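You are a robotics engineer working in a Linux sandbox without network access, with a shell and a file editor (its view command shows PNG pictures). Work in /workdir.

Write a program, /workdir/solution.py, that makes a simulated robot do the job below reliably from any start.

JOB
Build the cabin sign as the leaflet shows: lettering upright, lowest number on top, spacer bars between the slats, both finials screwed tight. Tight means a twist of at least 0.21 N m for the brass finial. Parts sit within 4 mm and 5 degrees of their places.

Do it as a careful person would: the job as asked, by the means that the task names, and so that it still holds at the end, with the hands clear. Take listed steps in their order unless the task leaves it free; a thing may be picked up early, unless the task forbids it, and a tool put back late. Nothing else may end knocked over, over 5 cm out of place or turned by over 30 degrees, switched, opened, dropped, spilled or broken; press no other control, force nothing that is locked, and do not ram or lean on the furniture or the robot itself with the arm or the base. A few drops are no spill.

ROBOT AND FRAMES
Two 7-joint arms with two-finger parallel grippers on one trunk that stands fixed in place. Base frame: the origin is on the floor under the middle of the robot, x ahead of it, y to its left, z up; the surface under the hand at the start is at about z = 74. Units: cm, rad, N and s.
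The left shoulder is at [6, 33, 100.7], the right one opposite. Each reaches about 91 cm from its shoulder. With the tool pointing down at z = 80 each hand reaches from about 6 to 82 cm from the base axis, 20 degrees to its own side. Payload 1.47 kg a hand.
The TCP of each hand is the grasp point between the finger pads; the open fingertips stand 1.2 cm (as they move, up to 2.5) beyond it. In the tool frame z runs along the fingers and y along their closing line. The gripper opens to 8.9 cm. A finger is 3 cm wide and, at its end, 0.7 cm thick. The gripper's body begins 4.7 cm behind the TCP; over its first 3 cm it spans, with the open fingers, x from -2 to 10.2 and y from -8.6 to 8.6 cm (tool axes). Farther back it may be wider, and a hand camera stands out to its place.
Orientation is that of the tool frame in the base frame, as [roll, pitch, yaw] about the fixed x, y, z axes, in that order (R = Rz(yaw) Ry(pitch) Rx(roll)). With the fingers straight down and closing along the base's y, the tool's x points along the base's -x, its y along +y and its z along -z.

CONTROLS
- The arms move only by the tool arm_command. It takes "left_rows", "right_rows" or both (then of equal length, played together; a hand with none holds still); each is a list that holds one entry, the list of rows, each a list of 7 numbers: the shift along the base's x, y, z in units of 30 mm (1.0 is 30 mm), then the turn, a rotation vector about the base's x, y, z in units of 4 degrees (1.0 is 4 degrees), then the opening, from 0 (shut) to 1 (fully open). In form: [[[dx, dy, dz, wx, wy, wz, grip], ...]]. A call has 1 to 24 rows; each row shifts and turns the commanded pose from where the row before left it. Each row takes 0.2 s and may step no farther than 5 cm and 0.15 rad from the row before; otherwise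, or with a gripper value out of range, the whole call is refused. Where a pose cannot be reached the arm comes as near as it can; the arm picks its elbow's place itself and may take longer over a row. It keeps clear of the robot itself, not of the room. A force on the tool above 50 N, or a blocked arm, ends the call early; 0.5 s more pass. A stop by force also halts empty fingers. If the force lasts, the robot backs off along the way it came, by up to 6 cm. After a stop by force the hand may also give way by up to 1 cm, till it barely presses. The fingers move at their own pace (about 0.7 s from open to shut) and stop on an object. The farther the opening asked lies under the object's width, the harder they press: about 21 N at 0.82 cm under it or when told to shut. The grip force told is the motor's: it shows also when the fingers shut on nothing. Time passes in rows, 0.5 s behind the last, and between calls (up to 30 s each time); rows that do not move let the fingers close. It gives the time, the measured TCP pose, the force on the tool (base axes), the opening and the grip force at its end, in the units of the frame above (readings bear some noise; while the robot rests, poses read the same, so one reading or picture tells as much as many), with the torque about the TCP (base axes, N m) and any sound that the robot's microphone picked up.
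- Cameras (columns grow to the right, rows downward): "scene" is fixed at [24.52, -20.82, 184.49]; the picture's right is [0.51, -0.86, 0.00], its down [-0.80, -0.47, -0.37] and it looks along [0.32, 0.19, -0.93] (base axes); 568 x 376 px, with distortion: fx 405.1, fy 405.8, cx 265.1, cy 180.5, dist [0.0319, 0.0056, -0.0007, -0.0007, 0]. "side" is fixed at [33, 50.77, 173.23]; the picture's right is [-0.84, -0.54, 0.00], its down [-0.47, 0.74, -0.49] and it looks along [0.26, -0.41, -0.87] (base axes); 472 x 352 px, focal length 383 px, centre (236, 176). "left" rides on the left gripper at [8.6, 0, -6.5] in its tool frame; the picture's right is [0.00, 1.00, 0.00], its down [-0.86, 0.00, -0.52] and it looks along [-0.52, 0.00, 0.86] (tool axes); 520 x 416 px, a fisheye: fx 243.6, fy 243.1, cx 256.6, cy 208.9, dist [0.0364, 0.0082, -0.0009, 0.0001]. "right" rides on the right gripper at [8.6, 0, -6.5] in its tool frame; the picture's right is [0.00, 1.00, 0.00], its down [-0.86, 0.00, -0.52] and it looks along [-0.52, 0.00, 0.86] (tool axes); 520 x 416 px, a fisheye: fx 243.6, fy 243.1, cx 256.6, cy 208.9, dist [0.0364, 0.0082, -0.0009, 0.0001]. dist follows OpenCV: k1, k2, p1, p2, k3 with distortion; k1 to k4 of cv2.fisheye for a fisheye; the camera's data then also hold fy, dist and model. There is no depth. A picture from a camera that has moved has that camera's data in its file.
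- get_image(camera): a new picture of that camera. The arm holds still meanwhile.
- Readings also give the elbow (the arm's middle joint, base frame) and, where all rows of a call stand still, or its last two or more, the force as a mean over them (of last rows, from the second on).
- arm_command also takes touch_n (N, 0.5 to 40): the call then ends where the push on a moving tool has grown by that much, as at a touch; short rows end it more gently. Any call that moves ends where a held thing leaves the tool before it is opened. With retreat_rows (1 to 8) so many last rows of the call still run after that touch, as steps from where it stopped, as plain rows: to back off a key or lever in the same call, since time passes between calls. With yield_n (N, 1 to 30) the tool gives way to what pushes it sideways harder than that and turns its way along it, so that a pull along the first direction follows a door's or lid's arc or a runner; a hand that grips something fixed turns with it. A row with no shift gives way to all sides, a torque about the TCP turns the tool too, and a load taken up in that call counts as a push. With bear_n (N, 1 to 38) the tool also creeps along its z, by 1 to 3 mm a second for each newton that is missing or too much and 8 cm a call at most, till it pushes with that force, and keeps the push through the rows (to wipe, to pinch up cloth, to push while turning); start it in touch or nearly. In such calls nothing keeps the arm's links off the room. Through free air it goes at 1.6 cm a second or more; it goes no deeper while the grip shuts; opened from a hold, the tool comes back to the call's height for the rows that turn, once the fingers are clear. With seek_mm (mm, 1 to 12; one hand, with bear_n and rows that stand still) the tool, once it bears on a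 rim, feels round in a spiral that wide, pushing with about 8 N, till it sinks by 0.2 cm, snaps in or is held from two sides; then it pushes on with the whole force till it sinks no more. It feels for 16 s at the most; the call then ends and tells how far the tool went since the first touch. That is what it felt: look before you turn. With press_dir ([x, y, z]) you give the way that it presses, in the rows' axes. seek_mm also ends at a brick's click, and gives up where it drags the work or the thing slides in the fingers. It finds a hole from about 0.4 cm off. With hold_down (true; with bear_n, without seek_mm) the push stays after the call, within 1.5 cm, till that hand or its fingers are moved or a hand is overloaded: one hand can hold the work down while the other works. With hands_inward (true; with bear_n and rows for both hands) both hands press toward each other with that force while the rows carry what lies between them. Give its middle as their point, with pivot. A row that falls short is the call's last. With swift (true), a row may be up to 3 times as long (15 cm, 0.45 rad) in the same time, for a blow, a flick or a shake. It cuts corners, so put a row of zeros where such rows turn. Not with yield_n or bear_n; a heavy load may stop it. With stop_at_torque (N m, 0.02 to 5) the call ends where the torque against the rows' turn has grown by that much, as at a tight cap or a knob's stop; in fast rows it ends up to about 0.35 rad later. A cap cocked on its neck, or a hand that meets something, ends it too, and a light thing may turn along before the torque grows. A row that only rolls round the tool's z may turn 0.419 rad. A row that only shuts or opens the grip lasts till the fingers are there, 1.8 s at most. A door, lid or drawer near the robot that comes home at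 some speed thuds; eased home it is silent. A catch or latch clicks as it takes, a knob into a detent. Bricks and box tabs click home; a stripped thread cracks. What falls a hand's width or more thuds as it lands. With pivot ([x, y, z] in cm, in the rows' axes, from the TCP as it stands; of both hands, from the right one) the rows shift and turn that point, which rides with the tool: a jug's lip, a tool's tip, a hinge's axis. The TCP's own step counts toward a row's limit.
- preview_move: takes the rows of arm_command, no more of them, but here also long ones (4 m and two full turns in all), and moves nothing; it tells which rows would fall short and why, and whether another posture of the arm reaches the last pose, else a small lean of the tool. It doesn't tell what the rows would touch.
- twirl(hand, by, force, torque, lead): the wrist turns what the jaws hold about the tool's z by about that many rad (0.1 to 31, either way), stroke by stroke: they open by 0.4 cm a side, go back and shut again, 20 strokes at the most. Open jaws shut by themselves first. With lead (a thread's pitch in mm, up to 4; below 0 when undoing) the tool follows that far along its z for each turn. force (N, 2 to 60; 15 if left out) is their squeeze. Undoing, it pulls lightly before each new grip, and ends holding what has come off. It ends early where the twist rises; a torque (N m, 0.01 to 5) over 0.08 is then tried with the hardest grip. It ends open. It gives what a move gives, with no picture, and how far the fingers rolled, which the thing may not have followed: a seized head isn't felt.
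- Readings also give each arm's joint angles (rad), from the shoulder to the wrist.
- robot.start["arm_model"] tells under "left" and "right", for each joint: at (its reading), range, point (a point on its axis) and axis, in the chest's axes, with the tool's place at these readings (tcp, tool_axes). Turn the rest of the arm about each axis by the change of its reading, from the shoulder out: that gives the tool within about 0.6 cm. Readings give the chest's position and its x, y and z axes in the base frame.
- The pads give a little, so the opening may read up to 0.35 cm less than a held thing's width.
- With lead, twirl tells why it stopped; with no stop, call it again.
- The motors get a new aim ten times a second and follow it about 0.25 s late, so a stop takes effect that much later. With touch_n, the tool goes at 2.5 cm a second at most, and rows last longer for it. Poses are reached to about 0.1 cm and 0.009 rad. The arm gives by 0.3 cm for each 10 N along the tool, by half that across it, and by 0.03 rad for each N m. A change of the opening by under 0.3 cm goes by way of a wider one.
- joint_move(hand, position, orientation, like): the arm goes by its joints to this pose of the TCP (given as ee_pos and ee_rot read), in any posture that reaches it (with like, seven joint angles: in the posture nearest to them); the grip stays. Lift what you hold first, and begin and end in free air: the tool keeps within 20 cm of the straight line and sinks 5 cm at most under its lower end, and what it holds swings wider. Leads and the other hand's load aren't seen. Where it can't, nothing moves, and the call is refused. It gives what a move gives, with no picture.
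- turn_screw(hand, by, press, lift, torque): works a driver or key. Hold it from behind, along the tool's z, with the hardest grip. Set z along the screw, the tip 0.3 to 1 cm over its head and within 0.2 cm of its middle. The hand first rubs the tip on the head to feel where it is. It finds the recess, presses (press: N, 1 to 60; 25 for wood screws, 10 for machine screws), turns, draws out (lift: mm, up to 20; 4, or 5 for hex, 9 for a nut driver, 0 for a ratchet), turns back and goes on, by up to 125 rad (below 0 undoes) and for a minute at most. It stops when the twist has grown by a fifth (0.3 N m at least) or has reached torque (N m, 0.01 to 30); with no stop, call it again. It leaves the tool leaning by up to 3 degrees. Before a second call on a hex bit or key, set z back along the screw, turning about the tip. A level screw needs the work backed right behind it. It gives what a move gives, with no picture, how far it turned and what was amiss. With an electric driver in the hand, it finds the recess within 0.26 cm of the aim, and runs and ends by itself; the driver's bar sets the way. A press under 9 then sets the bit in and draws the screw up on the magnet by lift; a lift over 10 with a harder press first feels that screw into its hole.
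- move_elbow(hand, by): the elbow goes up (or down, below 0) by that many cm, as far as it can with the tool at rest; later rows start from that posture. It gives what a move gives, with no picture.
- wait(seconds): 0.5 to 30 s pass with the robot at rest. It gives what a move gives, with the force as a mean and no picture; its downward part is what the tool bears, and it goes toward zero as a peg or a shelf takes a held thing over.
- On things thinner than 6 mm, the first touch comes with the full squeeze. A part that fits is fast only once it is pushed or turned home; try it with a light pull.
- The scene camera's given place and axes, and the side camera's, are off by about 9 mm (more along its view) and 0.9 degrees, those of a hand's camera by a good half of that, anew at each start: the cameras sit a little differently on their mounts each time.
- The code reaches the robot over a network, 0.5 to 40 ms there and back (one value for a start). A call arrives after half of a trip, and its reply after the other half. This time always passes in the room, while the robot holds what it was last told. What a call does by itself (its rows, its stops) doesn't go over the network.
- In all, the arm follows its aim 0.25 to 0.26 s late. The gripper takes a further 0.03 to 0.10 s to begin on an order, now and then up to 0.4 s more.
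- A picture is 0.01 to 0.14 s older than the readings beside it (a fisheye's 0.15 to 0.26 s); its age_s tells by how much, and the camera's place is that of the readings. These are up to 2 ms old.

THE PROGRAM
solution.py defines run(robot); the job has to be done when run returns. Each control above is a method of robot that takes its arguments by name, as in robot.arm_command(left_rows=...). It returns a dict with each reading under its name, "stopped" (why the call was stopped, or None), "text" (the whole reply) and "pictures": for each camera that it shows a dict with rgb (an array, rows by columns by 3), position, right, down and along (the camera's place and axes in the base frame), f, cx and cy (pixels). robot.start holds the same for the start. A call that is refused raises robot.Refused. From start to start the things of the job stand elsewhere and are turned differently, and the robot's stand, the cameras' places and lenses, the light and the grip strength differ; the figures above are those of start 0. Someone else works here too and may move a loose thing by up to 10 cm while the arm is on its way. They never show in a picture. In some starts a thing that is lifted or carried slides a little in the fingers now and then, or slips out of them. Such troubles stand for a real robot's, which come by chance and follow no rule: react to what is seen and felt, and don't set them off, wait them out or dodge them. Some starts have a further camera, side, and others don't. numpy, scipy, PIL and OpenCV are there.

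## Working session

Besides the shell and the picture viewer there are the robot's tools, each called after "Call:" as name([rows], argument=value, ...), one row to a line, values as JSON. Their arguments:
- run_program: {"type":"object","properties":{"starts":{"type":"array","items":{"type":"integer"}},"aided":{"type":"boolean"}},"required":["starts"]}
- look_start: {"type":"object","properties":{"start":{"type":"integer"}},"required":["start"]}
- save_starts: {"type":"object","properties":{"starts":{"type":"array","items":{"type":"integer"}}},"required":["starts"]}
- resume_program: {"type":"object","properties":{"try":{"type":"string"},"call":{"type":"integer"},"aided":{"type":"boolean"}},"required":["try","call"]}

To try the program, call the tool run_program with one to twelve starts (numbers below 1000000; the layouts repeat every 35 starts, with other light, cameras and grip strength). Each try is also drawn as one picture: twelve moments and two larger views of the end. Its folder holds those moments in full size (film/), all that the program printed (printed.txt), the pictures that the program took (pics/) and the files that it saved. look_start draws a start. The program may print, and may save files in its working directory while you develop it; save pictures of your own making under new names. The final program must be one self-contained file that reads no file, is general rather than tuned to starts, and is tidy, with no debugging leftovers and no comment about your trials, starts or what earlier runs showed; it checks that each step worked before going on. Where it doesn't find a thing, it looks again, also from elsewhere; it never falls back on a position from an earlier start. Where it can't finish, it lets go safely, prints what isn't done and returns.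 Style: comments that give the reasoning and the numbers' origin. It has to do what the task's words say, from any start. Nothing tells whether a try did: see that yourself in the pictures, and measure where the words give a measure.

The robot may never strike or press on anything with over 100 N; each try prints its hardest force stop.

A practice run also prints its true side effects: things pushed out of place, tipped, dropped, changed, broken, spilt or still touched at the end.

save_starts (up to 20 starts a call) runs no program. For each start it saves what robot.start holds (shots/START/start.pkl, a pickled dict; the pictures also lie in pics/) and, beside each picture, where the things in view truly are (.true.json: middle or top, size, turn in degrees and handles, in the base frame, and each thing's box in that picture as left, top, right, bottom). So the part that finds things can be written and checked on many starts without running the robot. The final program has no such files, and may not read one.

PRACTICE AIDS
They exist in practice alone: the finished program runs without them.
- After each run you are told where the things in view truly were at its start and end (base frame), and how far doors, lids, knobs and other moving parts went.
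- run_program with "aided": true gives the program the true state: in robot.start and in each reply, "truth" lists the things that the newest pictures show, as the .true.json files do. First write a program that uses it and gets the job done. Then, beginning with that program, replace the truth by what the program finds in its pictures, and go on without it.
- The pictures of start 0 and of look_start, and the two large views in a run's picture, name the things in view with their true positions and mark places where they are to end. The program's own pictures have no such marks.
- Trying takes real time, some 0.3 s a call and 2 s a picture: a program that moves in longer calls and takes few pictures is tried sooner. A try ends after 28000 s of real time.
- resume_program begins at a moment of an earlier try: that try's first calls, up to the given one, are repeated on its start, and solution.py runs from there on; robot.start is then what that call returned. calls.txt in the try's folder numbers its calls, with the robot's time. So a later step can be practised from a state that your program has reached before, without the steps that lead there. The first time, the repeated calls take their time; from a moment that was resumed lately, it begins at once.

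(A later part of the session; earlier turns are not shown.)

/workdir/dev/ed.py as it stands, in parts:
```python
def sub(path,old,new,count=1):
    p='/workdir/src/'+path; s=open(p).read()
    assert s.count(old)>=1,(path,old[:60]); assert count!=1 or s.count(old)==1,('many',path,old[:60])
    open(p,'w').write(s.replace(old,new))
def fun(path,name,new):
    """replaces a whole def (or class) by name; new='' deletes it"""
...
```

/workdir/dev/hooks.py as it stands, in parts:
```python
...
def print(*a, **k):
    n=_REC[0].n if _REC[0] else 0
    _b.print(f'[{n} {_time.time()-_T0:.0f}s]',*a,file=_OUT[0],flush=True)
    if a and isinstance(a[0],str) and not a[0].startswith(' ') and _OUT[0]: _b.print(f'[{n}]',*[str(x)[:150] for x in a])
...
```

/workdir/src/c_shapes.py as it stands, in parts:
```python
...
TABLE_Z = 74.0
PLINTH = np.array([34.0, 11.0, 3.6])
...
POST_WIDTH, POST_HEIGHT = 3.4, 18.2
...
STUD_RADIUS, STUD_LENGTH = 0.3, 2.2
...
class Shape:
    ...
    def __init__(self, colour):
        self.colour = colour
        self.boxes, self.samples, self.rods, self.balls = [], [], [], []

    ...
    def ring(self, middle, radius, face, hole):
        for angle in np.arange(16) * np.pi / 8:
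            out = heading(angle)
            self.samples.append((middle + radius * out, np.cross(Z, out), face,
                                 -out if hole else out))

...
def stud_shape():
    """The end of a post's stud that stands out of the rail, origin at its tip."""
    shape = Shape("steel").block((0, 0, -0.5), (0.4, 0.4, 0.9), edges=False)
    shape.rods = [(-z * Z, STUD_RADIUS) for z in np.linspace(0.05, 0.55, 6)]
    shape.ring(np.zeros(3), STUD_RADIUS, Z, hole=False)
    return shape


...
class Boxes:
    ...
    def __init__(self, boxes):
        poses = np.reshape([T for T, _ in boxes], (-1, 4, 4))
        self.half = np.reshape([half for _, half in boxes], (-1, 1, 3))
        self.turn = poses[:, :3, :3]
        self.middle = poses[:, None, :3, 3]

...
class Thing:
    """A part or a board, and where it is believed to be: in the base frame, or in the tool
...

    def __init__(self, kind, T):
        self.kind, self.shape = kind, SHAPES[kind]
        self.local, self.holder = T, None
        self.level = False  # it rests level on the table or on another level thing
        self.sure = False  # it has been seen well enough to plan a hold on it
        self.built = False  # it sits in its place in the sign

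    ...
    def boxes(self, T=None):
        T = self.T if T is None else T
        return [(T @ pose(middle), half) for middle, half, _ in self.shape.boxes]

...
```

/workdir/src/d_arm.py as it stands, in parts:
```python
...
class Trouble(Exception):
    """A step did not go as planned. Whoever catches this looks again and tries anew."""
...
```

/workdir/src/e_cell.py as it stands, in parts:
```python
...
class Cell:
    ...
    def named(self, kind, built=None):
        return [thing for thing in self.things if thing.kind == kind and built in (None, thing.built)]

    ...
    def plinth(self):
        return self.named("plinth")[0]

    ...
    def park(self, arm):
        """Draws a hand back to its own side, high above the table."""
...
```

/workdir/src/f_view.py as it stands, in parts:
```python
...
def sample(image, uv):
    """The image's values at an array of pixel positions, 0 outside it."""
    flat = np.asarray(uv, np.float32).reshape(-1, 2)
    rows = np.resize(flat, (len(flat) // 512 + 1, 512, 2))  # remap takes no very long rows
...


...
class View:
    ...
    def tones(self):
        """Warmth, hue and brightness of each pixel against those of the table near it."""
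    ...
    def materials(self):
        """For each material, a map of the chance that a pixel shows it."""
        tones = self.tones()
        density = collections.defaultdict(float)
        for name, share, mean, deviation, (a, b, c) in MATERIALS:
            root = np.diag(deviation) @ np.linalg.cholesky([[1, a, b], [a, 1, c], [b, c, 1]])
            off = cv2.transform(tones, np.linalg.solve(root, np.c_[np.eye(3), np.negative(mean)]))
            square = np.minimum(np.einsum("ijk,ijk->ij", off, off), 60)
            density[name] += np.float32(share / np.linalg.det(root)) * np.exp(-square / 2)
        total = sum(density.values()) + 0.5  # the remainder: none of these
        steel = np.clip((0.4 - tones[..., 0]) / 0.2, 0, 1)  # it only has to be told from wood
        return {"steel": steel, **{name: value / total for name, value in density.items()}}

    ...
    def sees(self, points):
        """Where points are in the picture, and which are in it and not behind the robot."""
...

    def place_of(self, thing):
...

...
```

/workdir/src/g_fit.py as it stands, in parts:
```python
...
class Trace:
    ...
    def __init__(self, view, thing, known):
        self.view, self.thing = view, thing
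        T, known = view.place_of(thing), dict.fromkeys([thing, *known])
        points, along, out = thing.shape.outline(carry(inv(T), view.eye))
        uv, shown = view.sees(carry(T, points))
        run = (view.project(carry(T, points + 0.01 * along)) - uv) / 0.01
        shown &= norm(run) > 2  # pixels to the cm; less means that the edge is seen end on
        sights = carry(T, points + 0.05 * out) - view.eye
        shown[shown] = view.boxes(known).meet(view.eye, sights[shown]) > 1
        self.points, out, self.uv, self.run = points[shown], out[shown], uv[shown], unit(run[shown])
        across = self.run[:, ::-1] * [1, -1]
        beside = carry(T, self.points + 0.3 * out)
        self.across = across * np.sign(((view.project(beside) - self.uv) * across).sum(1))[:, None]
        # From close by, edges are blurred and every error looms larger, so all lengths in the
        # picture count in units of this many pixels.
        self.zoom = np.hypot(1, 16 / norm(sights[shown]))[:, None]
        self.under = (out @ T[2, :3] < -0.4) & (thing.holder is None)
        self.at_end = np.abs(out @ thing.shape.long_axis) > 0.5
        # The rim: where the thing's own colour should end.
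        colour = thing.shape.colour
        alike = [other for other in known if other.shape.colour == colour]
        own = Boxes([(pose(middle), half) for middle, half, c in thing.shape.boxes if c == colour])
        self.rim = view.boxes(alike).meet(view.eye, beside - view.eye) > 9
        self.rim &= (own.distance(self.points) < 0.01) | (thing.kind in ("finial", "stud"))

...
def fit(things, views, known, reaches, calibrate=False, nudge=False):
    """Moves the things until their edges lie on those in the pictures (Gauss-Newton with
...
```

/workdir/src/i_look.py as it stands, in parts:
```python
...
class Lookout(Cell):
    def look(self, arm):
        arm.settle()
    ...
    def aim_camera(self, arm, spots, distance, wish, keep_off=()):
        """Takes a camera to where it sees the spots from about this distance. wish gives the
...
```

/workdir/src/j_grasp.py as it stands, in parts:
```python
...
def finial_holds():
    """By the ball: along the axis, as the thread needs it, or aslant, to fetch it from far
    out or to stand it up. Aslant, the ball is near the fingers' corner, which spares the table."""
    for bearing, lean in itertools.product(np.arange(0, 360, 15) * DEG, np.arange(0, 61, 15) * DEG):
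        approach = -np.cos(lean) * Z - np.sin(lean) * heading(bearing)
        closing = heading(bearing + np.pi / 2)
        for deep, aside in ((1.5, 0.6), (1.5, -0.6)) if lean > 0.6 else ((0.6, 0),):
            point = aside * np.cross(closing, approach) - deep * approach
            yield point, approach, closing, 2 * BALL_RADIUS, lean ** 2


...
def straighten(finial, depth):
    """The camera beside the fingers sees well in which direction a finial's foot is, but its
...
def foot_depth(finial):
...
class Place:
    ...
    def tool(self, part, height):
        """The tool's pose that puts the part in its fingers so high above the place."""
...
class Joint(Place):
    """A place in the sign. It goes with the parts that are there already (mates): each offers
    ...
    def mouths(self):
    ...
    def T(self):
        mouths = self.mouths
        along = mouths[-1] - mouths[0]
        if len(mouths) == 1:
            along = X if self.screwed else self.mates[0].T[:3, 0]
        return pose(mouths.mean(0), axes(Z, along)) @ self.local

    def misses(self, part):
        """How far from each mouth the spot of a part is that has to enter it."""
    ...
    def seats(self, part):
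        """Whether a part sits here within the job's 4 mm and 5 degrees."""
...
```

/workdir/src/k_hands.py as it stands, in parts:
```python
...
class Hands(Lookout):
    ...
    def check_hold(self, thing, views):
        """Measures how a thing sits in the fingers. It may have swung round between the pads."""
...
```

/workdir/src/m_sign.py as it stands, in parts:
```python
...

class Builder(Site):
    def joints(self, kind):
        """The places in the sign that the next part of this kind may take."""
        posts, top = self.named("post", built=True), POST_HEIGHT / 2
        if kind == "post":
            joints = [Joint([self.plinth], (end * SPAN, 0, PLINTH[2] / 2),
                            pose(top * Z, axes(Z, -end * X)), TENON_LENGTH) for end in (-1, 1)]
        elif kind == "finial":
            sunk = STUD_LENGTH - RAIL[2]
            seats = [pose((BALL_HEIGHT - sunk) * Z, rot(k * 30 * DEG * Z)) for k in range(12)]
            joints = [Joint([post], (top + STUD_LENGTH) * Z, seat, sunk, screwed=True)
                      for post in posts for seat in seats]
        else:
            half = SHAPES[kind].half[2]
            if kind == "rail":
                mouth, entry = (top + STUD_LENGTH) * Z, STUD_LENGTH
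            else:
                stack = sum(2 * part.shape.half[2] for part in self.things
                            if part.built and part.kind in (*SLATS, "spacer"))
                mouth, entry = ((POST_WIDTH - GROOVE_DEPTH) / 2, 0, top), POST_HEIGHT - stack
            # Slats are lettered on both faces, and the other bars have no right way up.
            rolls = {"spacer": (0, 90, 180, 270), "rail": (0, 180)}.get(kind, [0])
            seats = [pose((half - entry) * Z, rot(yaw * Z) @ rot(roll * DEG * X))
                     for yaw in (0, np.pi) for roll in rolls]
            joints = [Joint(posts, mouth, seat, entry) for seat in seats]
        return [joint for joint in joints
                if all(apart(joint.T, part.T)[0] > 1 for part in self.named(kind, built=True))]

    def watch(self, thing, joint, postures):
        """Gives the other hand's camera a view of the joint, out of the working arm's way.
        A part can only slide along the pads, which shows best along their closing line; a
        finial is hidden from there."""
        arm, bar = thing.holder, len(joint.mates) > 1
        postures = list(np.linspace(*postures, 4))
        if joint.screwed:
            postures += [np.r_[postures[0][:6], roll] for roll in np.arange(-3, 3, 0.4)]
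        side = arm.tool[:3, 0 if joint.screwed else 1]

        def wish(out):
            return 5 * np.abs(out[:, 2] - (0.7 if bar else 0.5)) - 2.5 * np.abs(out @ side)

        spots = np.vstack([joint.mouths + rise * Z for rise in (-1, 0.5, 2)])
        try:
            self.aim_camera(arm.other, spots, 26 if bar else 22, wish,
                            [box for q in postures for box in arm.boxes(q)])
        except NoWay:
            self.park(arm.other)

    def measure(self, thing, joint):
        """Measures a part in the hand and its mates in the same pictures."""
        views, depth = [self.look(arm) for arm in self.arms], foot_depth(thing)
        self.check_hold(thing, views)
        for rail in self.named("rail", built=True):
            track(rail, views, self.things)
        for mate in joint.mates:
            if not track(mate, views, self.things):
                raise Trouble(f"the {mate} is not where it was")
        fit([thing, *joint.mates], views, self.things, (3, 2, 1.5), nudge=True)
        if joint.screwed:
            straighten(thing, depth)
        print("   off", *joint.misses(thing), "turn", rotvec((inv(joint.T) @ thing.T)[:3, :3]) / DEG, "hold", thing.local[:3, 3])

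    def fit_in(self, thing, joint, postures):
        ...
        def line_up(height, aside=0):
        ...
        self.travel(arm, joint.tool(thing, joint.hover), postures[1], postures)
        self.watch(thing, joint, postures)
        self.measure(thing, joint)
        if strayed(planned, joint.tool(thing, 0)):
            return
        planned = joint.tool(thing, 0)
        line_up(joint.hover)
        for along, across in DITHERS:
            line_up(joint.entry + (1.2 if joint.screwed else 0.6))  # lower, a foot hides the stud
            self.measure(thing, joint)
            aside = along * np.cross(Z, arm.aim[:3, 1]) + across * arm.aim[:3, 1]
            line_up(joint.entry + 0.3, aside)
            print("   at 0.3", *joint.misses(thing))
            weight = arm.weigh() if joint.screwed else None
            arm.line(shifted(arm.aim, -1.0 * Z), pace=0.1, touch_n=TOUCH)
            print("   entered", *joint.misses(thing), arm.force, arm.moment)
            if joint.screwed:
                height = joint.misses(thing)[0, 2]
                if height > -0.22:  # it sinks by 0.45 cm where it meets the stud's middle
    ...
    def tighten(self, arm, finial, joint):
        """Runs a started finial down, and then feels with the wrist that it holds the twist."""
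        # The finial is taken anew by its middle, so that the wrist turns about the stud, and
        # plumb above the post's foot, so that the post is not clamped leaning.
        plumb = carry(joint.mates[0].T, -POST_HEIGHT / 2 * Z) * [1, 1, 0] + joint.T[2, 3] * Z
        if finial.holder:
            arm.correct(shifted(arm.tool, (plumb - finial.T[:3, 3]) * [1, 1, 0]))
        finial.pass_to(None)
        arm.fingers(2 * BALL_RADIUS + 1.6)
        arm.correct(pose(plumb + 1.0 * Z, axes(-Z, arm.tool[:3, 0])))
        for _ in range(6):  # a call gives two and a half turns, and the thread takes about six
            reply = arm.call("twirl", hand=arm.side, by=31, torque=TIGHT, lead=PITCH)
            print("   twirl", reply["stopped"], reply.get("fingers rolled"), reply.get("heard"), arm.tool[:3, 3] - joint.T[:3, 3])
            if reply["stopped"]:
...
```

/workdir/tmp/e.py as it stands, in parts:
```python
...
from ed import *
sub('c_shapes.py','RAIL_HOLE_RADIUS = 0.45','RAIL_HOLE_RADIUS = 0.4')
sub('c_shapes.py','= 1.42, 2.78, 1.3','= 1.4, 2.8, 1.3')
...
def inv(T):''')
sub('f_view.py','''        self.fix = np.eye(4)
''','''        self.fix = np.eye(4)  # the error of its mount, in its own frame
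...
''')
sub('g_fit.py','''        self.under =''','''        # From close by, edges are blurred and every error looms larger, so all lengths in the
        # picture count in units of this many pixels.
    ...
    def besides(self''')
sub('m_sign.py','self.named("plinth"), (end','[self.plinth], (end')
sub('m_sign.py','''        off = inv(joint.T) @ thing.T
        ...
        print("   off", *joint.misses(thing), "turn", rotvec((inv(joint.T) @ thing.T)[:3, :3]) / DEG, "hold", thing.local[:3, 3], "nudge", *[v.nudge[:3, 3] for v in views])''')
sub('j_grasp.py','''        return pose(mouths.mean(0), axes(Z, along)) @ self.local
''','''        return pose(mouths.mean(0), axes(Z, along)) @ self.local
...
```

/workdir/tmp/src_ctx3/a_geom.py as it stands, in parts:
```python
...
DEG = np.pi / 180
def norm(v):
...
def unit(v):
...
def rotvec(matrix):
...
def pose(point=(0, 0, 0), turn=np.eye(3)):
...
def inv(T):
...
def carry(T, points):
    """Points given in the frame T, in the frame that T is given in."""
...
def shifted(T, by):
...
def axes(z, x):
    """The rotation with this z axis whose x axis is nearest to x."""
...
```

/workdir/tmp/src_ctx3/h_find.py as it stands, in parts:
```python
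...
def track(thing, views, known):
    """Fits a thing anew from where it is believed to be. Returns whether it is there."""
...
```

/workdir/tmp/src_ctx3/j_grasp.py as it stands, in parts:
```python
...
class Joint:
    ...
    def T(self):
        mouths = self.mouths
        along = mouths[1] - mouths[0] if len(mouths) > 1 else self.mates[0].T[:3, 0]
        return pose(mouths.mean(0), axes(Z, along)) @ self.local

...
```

View /workdir/tmp/a.png

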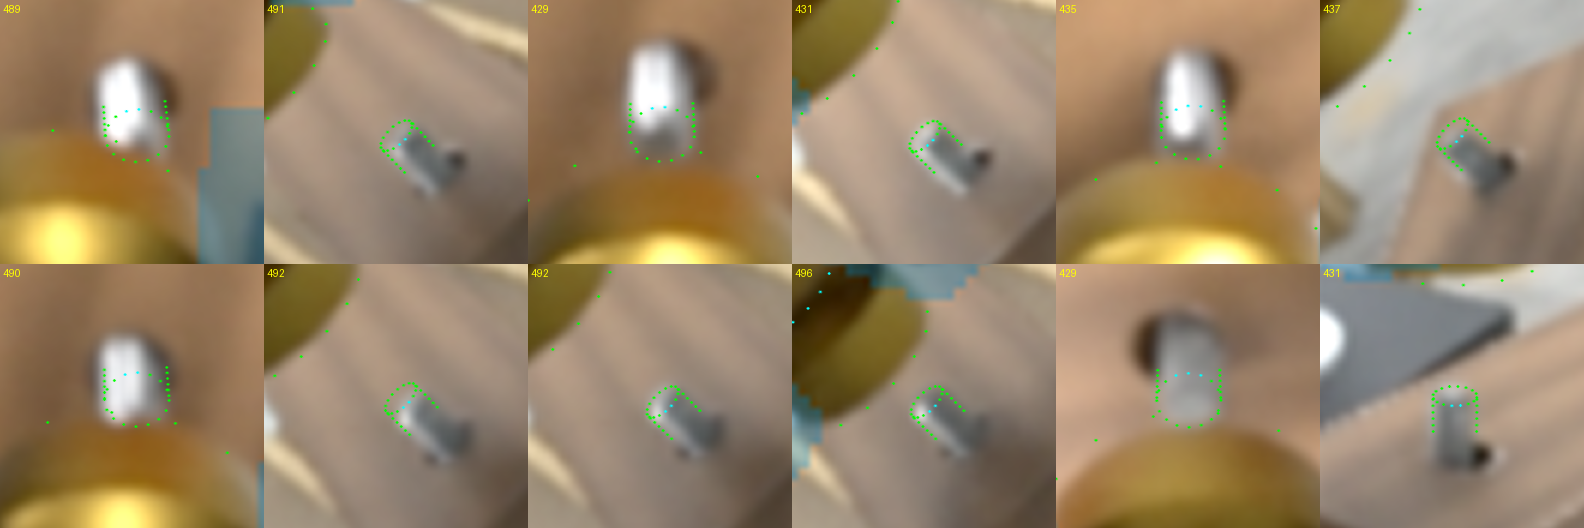

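```bash
cd /workdir/dev && export OMP_NUM_THREADS=1; python - <<'E'
from ed import *
sub('c_shapes.py','''    shape.rods = [(-z * Z, STUD_RADIUS) for z in np.linspace(0.05, 0.55, 6)]
    shape.ring(np.zeros(3), STUD_RADIUS, Z, hole=False)
''','''    shape.rods = [(-z * Z, STUD_RADIUS) for z in np.linspace(0.1, 0.65, 8)]
''')
sub('f_view.py','np.clip((0.4 - tones[..., 0]) / 0.2, 0, 1)','np.clip((0.55 - tones[..., 0]) / 0.45, 0, 1)')
open('/workdir/src/h_find.py','a').write('''

def spot_stud(stud, views):
    """Moves a stud, by 1 cm at most, to where the pictures show a grey strip on the wood."""
    moves = np.mgrid[-1:1:26j, -1:1:26j, :1].reshape(3, -1).T
    score = -0.5 * norm(moves)
    for view in views:
        side = 0.55 * unit(np.cross(Z, view.eye - stud.T[:3, 3]))
        for down, (aside, worth) in itertools.product((0.1, 0.6), ((0, 2), (side, -1), (-side, -1))):
            uv, shown = view.sees(stud.T[:3, 3] + moves + aside - down * Z)
            score += worth * sample(view.chance["steel"], uv) * (shown.mean() > 0.5)
    stud.local = shifted(stud.T, moves[score.argmax()])
''')
sub('j_grasp.py','''else ((0.6, 0),):''','''else ((1.1, 0),):''')
sub('j_grasp.py','''        if len(mouths) == 1:
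            along = X if self.screwed else self.mates[0].T[:3, 0]
''','')
sub('j_grasp.py','''along = mouths[-1] - mouths[0]
''','''along = mouths[1] - mouths[0] if len(mouths) > 1 else self.mates[0].T[:3, 0]
''')
sub('m_sign.py','''            joints = [Joint([post], (top + STUD_LENGTH) * Z, seat, sunk, screwed=True)
                      for post in posts for seat in seats]
''','''            joints = [Joint([Thing("stud", pose(plumb_tip(post)), level=True)], np.zeros(3), seat,
                            sunk, screwed=True) for post in posts for seat in seats]
''')
sub('m_sign.py','''class Builder(Site):
''','''def plumb_tip(post):
    """Where the tip of a post's stud is when the post stands straight in its mortise."""
    foot = carry(post.T, -POST_HEIGHT / 2 * Z)
    return np.r_[foot[:2], TABLE_Z + PLINTH[2] + POST_HEIGHT + STUD_LENGTH]


class Builder(Site):
''')
sub('c_shapes.py','def __init__(self, kind, T):','def __init__(self, kind, T, level=False):')
sub('c_shapes.py','self.level = False  #','self.level = level  #')
fun('m_sign.py','watch','''
    def watch(self, thing, joint, postures):
        """Gives the other hand's camera a view of the joint, out of the working arm's way. It
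        looks along the closing line: a part can only slide across that, and the working
        hand's own camera is poor at telling that direction."""
        arm, bar = thing.holder, len(joint.mates) > 1
        postures = list(np.linspace(*postures, 4))
        if joint.screwed:
            postures += [np.r_[postures[0][:6], roll] for roll in np.arange(-3, 3, 0.4)]

        def wish(out):
            return (5 * np.abs(out[:, 2] - (0.7 if bar else 0.5))
                    - (5 if joint.screwed else 2.5) * np.minimum(np.abs(out @ arm.tool[:3, 1]), 0.8))

        spots = np.vstack([joint.mouths + rise * Z for rise in (-1, 0.5, 2)])
        try:
            self.aim_camera(arm.other, spots, 26 if bar else 21, wish,
                            [box for q in postures for box in arm.boxes(q)])
        except NoWay:
            self.park(arm.other)
''')
fun('m_sign.py','measure','''
    def see_mates(self, joint, views):
        for mate in joint.mates:
            if mate.kind == "stud":
                spot_stud(mate, views)
            elif mate.kind == "post":  # start from square, so that errors don't add up
                mate.local = pose(mate.T[:3, 3], axes(Z, self.plinth.T[:3, 3] - mate.T[:3, 3]))
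            if not track(mate, views, self.things):
                raise Trouble(f"the {mate} is not where it was")

    def measure(self, thing, joint):
        """Measures a part in the hand and its mates in the same pictures."""
        views, depth = [self.look(arm) for arm in self.arms], foot_depth(thing)
        self.check_hold(thing, views)
        self.see_mates(joint, views)
        fit([thing, *joint.mates], views, self.things, (3, 2, 1.5), nudge=True)
        if joint.screwed:
            straighten(thing, depth)
        print("   off", *joint.misses(thing), "turn", rotvec((inv(joint.T) @ thing.T)[:3, :3]) / DEG, "hold", thing.local[:3, 3], "mouths", *joint.mouths[:, :2])
''')
sub('m_sign.py','''            line_up(joint.entry + (1.2 if joint.screwed else 0.6))  # lower, a foot hides the stud
            self.measure(thing, joint)
''','''            line_up(joint.entry + (2.4 if joint.screwed else 0.6))  # lower, a foot hides the stud
            self.measure(thing, joint)
''')
sub('m_sign.py','''        plumb = carry(joint.mates[0].T, -POST_HEIGHT / 2 * Z) * [1, 1, 0] + joint.T[2, 3] * Z
''','''        tips = [plumb_tip(post) for post in self.named("post")]
        joint.mates[0].local = pose(min(tips, key=lambda tip: norm(tip - finial.T[:3, 3])))
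        plumb = joint.T[:3, 3]
''')
sub('m_sign.py','''        for mate in joint.mates:
            track(mate, views, self.things)
        thing.built = track(thing, views, self.things) and joint.seats(thing)''','''        if not joint.screwed:
            self.see_mates(joint, views)
        thing.built = track(thing, views, self.things) and joint.seats(thing)''')
sub('g_fit.py','''        T, known = view.place_of(thing), dict.fromkeys([thing, *known])
''','''        if thing.kind == "stud":  # it is part of a post, which must not seem to hide it
            known = [other for other in known if other.kind != "post"]
        T, known = view.place_of(thing), dict.fromkeys([thing, *known])
''')
E
cd .. && python dev/build.py
```

```text
(no output)
```

Call:
run_program(starts=[35,48,71,42,51,38])

```text
start 35: the program ran to its end; ended at 796 s after 515 calls; force stops 0; side effects: none; picture: runs/017_start35/film.png
truly, at the start (base frame, cm): sign plinth middle [66.9, 3.7, 75.8], turned -80.0 degrees; grooved post middle [78.9, -17.3, 85.3], turned 101.0 degrees; grooved post middle [74.5, -41.5, 75.7], turned -62.0 degrees; blue name slat middle [57.0, -29.4, 76.6], turned -180.0 degrees; spacer bar middle [58.5, 40.6, 76.2], turned -179.0 degrees; red name slat middle [57.0, -20.2, 76.6], turned -180.0 degrees; spacer bar middle [58.6, 37.0, 76.2], turned -179.0 degrees; black name slat middle [57.0, -34.0, 76.6], turned -180.0 degrees; spacer bar middle [58.6, 33.4, 76.2], turned -179.0 degrees; green name slat middle [57.0, -24.8, 76.6], turned -180.0 degrees; top rail middle [53.1, 14.3, 75.1], turned 85.0 degrees; brass finial middle [75.0, 39.9, 76.9], turned 91.0 degrees; brass finial middle [75.1, 33.7, 76.9], turned 91.0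 degrees; slat board middle [60.5, -27.1, 75.5], turned -90.0 degrees; spacer board middle [62.1, 33.5, 74.8], turned -89.0 degrees
truly, at the end (base frame, cm): 
truly, parts that move: lacquer spray button slides from 0 (shut) to 3 (open) mm: -0 at the start, -0 to -0 on the way, -0 at the end
[47] drawing the plinth 9 cm nearer
[71] laying the rail on a free spot
[80] drawing the plinth 8 cm nearer
[100] drawing the plinth 6 cm nearer
[120] drawing the plinth 6 cm nearer
[139] drawing the plinth 3 cm nearer
[182] the post did not go in; trying again
[305] the slat 18 is not seen to sit in its place
[336] the post is not where it was
[355] the post is not where it was
[374] the post is not where it was
[393] the post is not where it was
[412] the post is not where it was
[431] the post is not where it was
[450] the post is not where it was
[469] the post is not where it was
[488] the post is not where it was
[488] giving up: it has been tried ten times
[488] laying the slat 18 on a free spot
[515] end; cpu 165 s, wall 915 s

start 48: the program ran to its end; ended at 1920 s after 1099 calls; force stops 0; side effects: none; picture: runs/017_start48/film.png
truly, at the start (base frame, cm): sign plinth middle [69.4, 7.4, 75.8], turned 5.0 degrees; grooved post middle [61.4, -10.1, 76.1], turned 99.0 degrees; grooved post middle [75.8, -22.3, 76.1], turned -170.0 degrees; blue name slat middle [52.3, -25.0, 76.6], turned -180.0 degrees; spacer bar middle [52.4, 46.5, 76.2], turned -179.0 degrees; red name slat middle [52.3, -15.8, 76.6], turned -180.0 degrees; spacer bar middle [52.5, 42.9, 76.2], turned -179.0 degrees; black name slat middle [57.0, -35.2, 74.6], turned 3.0 degrees; spacer bar middle [52.5, 39.3, 76.2], turned -179.0 degrees; green name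 slat middle [52.3, -20.4, 76.6], turned -180.0 degrees; top rail middle [56.0, 33.5, 76.2], turned -179.0 degrees; brass finial middle [68.9, 45.7, 76.9], turned 91.0 degrees; brass finial middle [68.2, 39.3, 76.9], turned 16.0 degrees; slat board middle [55.8, -22.7, 75.5], turned -90.0 degrees; spacer board middle [56.0, 39.3, 74.8], turned -89.0 degrees
truly, at the end (base frame, cm): sign plinth middle [54.1, 10.9, 75.8], turned 15.0 degrees; grooved post middle [66.6, 14.3, 86.7], turned -164.0 degrees; grooved post middle [41.5, 7.5, 86.7], turned 15.0 degrees; blue name slat middle [53.9, 10.8, 79.4], turned -165.0 degrees; spacer bar middle [52.4, 46.5, 76.2], turned -179.0 degrees; red name slat middle [52.7, -16.9, 76.6], turned -179.0 degrees; spacer bar middle [52.5, 42.9, 76.2], turned -179.0 degrees; black name slat middle [57.0, -35.2, 74.6], turned 3.0 degrees; spacer bar middle [52.5, 39.3, 76.2], turned -179.0 degrees; green name slat middle [52.5, -21.3, 76.6], turned -179.0 degrees; top rail middle [56.0, 33.5, 76.2], turned -179.0 degrees; brass finial middle [68.9, 45.7, 76.9], turned 91.0 degrees; brass finial middle [68.2, 39.3, 76.9], turned 16.0 degrees; green plaque middle [27.1, -65.0, 95.7], turned -180.0 degrees; lacquer spray can middle [-7.0, -62.0, 103.8], turned -180.0 degrees
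truly, parts that move: lacquer spray button slides from 0 (shut) to 3 (open) mm: -0 at the start, -0 to -0 on the way, -0 at the end
[46] drawing the plinth 12 cm nearer
[67] drawing the plinth 19 cm nearer
[89] drawing the plinth 19 cm nearer
[111] drawing the plinth 15 cm nearer
[133] drawing the plinth 10 cm nearer
[137] the plinth is not where it was
[149] drawing the plinth 14 cm nearer
[171] drawing the plinth 14 cm nearer
[193] drawing the plinth 14 cm nearer
[197] the plinth is not where it was
[210] drawing the plinth 14 cm nearer
[233] drawing the plinth 13 cm nearer
[238] the plinth is not where it was
[252] drawing the plinth 14 cm nearer
[275] drawing the plinth 9 cm nearer
[280] the plinth is not where it was
[294] drawing the plinth 13 cm nearer
[317] drawing the plinth 9 cm nearer
[322] the plinth is not where it was
[336] drawing the plinth 9 cm nearer
[356] drawing the plinth 14 cm nearer
[376] drawing the plinth 7 cm nearer
[380] the plinth is not where it was
[392] drawing the plinth 10 cm nearer
[412] drawing the plinth 16 cm nearer
[432] drawing the plinth 8 cm nearer
[436] the plinth is not where it was
[449] drawing the plinth 9 cm nearer
[468] drawing the plinth 7 cm nearer
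[488] drawing the plinth 10 cm nearer
[507] drawing the plinth 10 cm nearer
[525] drawing the plinth 9 cm nearer
[543] drawing the plinth 7 cm nearer
[563] drawing the plinth 8 cm nearer
[583] drawing the plinth 5 cm nearer
[591] the right hand fell short of a pose
[603] drawing the plinth 8 cm nearer
[622] drawing the plinth 6 cm nearer
[749] the post did not go in; trying again
[758] the post did not go in; trying again
[776] laying the slat 18 on a free spot
[776] laying the slat 12 on a free spot
[776] no hand can get at the slat 18
[831] the slat 18 is not seen to sit in its place
[855] the left hand did not get hold of the slat 18
[879] the right hand did not get hold of the slat 18
[897] the slat 18 is not where it was
[919] the right hand did not get hold of the slat 18
[943] the right hand did not get hold of the slat 18
[1005] the slat 18 did not go in; trying again
[1014] the slat 18 did not go in; trying again
[1018] the slat 18 has shifted in the fingers
[1071] the slat 18 is not seen to sit in its place
[1095] the left hand did not get hold of the slat 18
[1095] giving up: it has been tried ten times
[1096] end; cpu 395 s, wall 1720 s

start 71: the program ran to its end; ended at 1083 s after 684 calls; force stops 0; side effects: none; picture: runs/017_start71/film.png
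truly, at the start (base frame, cm): sign plinth middle [48.1, 5.2, 75.8], turned -25.0 degrees; grooved post middle [68.2, -12.9, 75.7], turned -70.0 degrees; grooved post middle [72.9, -36.8, 75.8], turned 26.0 degrees; blue name slat middle [47.3, -35.0, 76.6], turned -180.0 degrees; spacer bar middle [46.4, 35.0, 76.2], turned -179.0 degrees; red name slat middle [47.3, -25.8, 76.6], turned -180.0 degrees; spacer bar middle [46.4, 32.4, 76.2], turned -179.0 degrees; black name slat middle [57.9, -44.3, 75.8], turned -172.0 degrees; spacer bar middle [46.4, 28.8, 76.2], turned -179.0 degrees; green name slat middle [47.3, -30.4, 76.6], turned -180.0 degrees; top rail middle [50.0, 23.1, 76.2], turned -179.0 degrees; brass finial middle [62.8, 35.3, 76.9], turned 91.0 degrees; brass finial middle [62.9, 29.1, 76.9], turned 91.0 degrees; spacer board middle [49.9, 28.9, 74.8], turned -89.0 degrees; slat board middle [50.8, -32.7, 75.5], turned -90.0 degrees; cabin sign leaflet middle [79.8, 29.0, 87.3], turned -92.0 degrees
truly, at the end (base frame, cm): sign plinth middle [46.8, 4.1, 75.8], turned -28.0 degrees; grooved post middle [63.3, 7.5, 78.6], turned 151.0 degrees; grooved post middle [40.6, 20.4, 78.9], turned -26.0 degrees; blue name slat middle [48.8, 7.8, 79.5], turned 150.0 degrees; spacer bar middle [46.4, 35.0, 76.2], turned -179.0 degrees; red name slat middle [51.0, 12.1, 79.0], turned 150.0 degrees; spacer bar middle [53.2, 16.4, 78.4], turned 157.0 degrees; black name slat middle [47.8, -12.1, 75.8], turned 160.0 degrees; spacer bar middle [49.8, 10.0, 79.2], turned 150.0 degrees; green name slat middle [47.3, -30.4, 76.6], turned -180.0 degrees; top rail middle [50.0, 23.1, 76.2], turned -179.0 degrees; brass finial middle [62.8, 35.3, 76.9], turned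 91.0 degrees; brass finial middle [62.9, 29.1, 76.9], turned 91.0 degrees; green plaque middle [22.0, -75.0, 95.7], turned 180.0 degrees
[184] the slat 18 is not seen to sit in its place
[216] the post is not where it was
[300] the slat 18 is not seen to sit in its place
[448] the slat 14 is not seen to sit in its place
[473] the right hand did not get hold of the slat 14
[490] the slat 14 is not where it was
[512] the right hand did not get hold of the slat 14
[541] the post is not where it was
[565] the post is not where it was
[592] the plinth is nowhere to be seen
[618] the plinth is nowhere to be seen
[644] the plinth is nowhere to be seen
[670] the plinth is nowhere to be seen
[670] giving up: it has been tried ten times
[671] laying the slat 14 on a free spot
[683] end; cpu 189 s, wall 1143 s

start 42: the program ran to its end; ended at 667 s after 445 calls; force stops 0; side effects: none; picture: runs/017_start42/film.png
truly, at the start (base frame, cm): sign plinth middle [60.2, 1.1, 75.8], turned -83.0 degrees; grooved post middle [82.6, -9.6, 75.7], turned -1.0 degrees; grooved post middle [70.8, -41.8, 76.1], turned -67.0 degrees; blue name slat middle [57.3, -30.0, 76.6], turned -180.0 degrees; spacer bar middle [57.9, 40.2, 76.2], turned -178.0 degrees; red name slat middle [57.3, -20.8, 76.6], turned -180.0 degrees; spacer bar middle [58.0, 36.6, 76.2], turned -178.0 degrees; black name slat middle [57.3, -34.6, 76.6], turned -180.0 degrees; spacer bar middle [58.1, 33.0, 76.2], turned -178.0 degrees; green name slat middle [57.3, -25.4, 76.6], turned -180.0 degrees; top rail middle [76.4, 2.1, 74.6], turned 86.0 degrees; brass finial middle [74.4, 39.7, 76.9], turned 92.0 degrees; brass finial middle [75.1, 34.8, 76.9], turned -50.0 degrees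; spacer board middle [61.6, 33.1, 74.8], turned -88.0 degrees
truly, at the end (base frame, cm): sign plinth middle [60.2, 1.1, 75.8], turned -83.0 degrees; grooved post middle [54.3, 26.2, 78.9], turned 96.0 degrees; grooved post middle [48.8, -15.7, 77.6], turned 98.0 degrees; blue name slat middle [47.2, 1.5, 75.8], turned -88.0 degrees; spacer bar middle [57.9, 40.2, 76.2], turned -178.0 degrees; red name slat middle [57.4, -21.2, 76.6], turned -180.0 degrees; spacer bar middle [58.0, 36.6, 76.2], turned -178.0 degrees; black name slat middle [57.3, -34.6, 76.6], turned -180.0 degrees; spacer bar middle [58.1, 33.7, 76.2], turned -176.0 degrees; green name slat middle [57.3, -25.4, 76.6], turned -180.0 degrees; top rail middle [76.4, 2.1, 74.6], turned 86.0 degrees; brass finial middle [74.4, 39.7, 76.9], turned 92.0 degrees; brass finial middle [75.1, 34.8, 76.9], turned -50.0 degrees; green plaque middle [32.1, -70.0, 95.7], turned -180.0 degrees
[83] the post did not go in; trying again
[133] the left hand did not get hold of the post
[161] laying the post on a free spot
[161] the right arm cannot draw back
[164] no camera can get a view
[240] the slat 18 is not seen to sit in its place
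[270] the post is not where it was
[290] the post is not where it was
[310] the post is not where it was
[330] the post is not where it was
[350] the post is not where it was
[370] the post is not where it was
[390] the post is not where it was
[410] the post is not where it was
[430] the post is not where it was
[430] giving up: it has been tried ten times
[430] laying the slat 18 on a free spot
[445] end; cpu 146 s, wall 800 s

start 51: the program ran to its end; ended at 1126 s after 682 calls; force stops 0; side effects: cabin finial is still touched; picture: runs/017_start51/film.png
truly, at the start (base frame, cm): sign plinth middle [64.6, 5.6, 75.8], turned 179.0 degrees; grooved post middle [52.7, -40.5, 75.7], turned -126.0 degrees; grooved post middle [53.1, -43.2, 79.1], turned -126.0 degrees; blue name slat middle [52.3, -25.0, 76.6], turned -180.0 degrees; spacer bar middle [52.3, 45.5, 76.2], turned -180.0 degrees; red name slat middle [52.3, -15.8, 76.6], turned -180.0 degrees; spacer bar middle [52.3, 41.9, 76.2], turned -180.0 degrees; black name slat middle [52.3, -29.6, 76.6], turned -180.0 degrees; spacer bar middle [52.3, 38.3, 76.2], turned -180.0 degrees; green name slat middle [52.3, -20.4, 76.6], turned -180.0 degrees; top rail middle [51.9, 22.8, 75.1], turned -22.0 degrees; brass finial middle [68.8, 44.5, 76.9], turned 90.0 degrees; brass finial middle [67.5, 38.7, 76.9], turned 101.0 degrees; spacer board middle [55.8, 38.3, 74.8], turned -90.0 degrees; slat board middle [55.8, -22.7, 75.5], turned -90.0 degrees; cabin sign leaflet middle [84.0, 35.9, 87.3], turned -89.0 degrees
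truly, at the end (base frame, cm): sign plinth middle [52.8, 3.6, 75.8], turned 139.0 degrees; grooved post middle [62.6, -4.9, 86.7], turned 139.0 degrees; grooved post middle [43.0, 12.2, 86.7], turned -41.0 degrees; blue name slat middle [52.7, 3.7, 79.4], turned 139.0 degrees; spacer bar middle [52.8, 3.7, 91.4], turned 139.0 degrees; red name slat middle [52.8, 3.6, 84.2], turned 139.0 degrees; spacer bar middle [52.8, 3.6, 86.6], turned 139.0 degrees; black name slat middle [52.8, 3.6, 89.0], turned 139.0 degrees; spacer bar middle [52.8, 3.6, 81.8], turned 139.0 degrees; green name slat middle [52.7, 3.6, 93.8], turned 139.0 degrees; top rail middle [52.9, 3.6, 96.4], turned -41.0 degrees; brass finial middle [68.8, 44.5, 76.9], turned 90.0 degrees; brass finial middle [43.1, 12.6, 102.3], turned -79.0 degrees; slat board middle [55.8, -22.7, 75.5], turned -90.0 degrees; spacer board middle [55.8, 38.3, 74.8], turned -90.0 degrees
truly, parts that move: lacquer spray button slides from 0 (shut) to 3 (open) mm: -0 at the start, -0 to -0 on the way, -0 at the end
[47] drawing the plinth 9 cm nearer
[70] drawing the plinth 12 cm nearer
[90] drawing the plinth 12 cm nearer
[111] drawing the plinth 8 cm nearer
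[120] the left hand fell short of a pose
[132] drawing the plinth 8 cm nearer
[141] the right hand fell short of a pose
[154] drawing the plinth 7 cm nearer
[174] drawing the plinth 3 cm nearer
[195] drawing the plinth 4 cm nearer
[214] drawing the plinth 3 cm nearer
[224] the right hand fell short of a pose
[237] drawing the plinth 3 cm nearer
[256] drawing the plinth 3 cm nearer
[409] the slat 18 is not seen to sit in its place
[515] the spacer did not go in; trying again
[682] CRASH ValueError("axes don't match array")
[682] end; cpu 210 s, wall 1135 s

start 38: the program ran to its end; ended at 640 s after 376 calls; force stops 0; side effects: cabin post is still touched; cabin post is still touched; picture: runs/017_start38/film.png
truly, at the start (base frame, cm): sign plinth middle [32.4, -6.9, 75.8], turned -98.0 degrees; grooved post middle [60.4, -32.1, 75.7], turned 3.0 degrees; grooved post middle [56.3, -9.6, 75.7], turned 86.0 degrees; blue name slat middle [36.2, -39.4, 76.6], turned -179.0 degrees; spacer bar middle [36.9, 31.2, 76.2], turned -179.0 degrees; red name slat middle [36.0, -30.2, 76.6], turned -179.0 degrees; spacer bar middle [36.9, 27.6, 76.2], turned -179.0 degrees; black name slat middle [36.3, -44.0, 76.6], turned -179.0 degrees; spacer bar middle [37.0, 24.0, 76.2], turned -179.0 degrees; green name slat middle [36.1, -34.8, 76.6], turned -179.0 degrees; top rail middle [40.6, 18.2, 76.2], turned -179.0 degrees; brass finial middle [55.2, 30.7, 76.9], turned 119.0 degrees; brass finial middle [53.5, 24.2, 76.9], turned 91.0 degrees; slat board middle [39.6, -37.0, 75.5], turned -89.0 degrees; cabin sign leaflet middle [68.7, 24.8, 87.3], turned -91.0 degrees; spacer board middle [40.5, 24.0, 74.8], turned -89.0 degrees
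truly, at the end (base frame, cm): sign plinth middle [32.4, -6.8, 75.8], turned -98.0 degrees; grooved post middle [20.8, 9.0, 77.6], turned -110.0 degrees; grooved post middle [17.3, -22.1, 77.7], turned 100.0 degrees; blue name slat middle [45.8, -7.5, 75.8], turned -95.0 degrees; spacer bar middle [36.9, 31.2, 76.2], turned -179.0 degrees; red name slat middle [36.0, -30.2, 76.6], turned -179.0 degrees; spacer bar middle [36.9, 27.6, 76.2], turned -179.0 degrees; black name slat middle [36.3, -44.0, 76.6], turned -179.0 degrees; spacer bar middle [37.0, 24.0, 76.2], turned -179.0 degrees; green name slat middle [36.1, -34.8, 76.6], turned -179.0 degrees; top rail middle [40.6, 18.2, 76.2], turned -179.0 degrees; brass finial middle [55.2, 30.7, 76.9], turned 119.0 degrees; brass finial middle [53.5, 24.2, 76.9], turned 91.0 degrees; green plaque middle [12.1, -80.0, 95.7], turned -180.0 degrees; slat board middle [39.6, -37.0, 75.5], turned -89.0 degrees
[183] the slat 18 is not seen to sit in its place
[204] the slat 18 is not where it was
[227] the left hand did not get hold of the slat 18
[248] the slat 18 is not where it was
[274] the left hand did not get hold of the slat 18
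[296] the slat 18 is not where it was
[314] the slat 18 is not where it was
[337] the slat 18 is caught on something
[339] the slat 18 is caught on something
[362] the post is not where it was
[362] giving up: it has been tried ten times
[362] laying the slat 18 on a free spot
[376] end; cpu 140 s, wall 767 s
```

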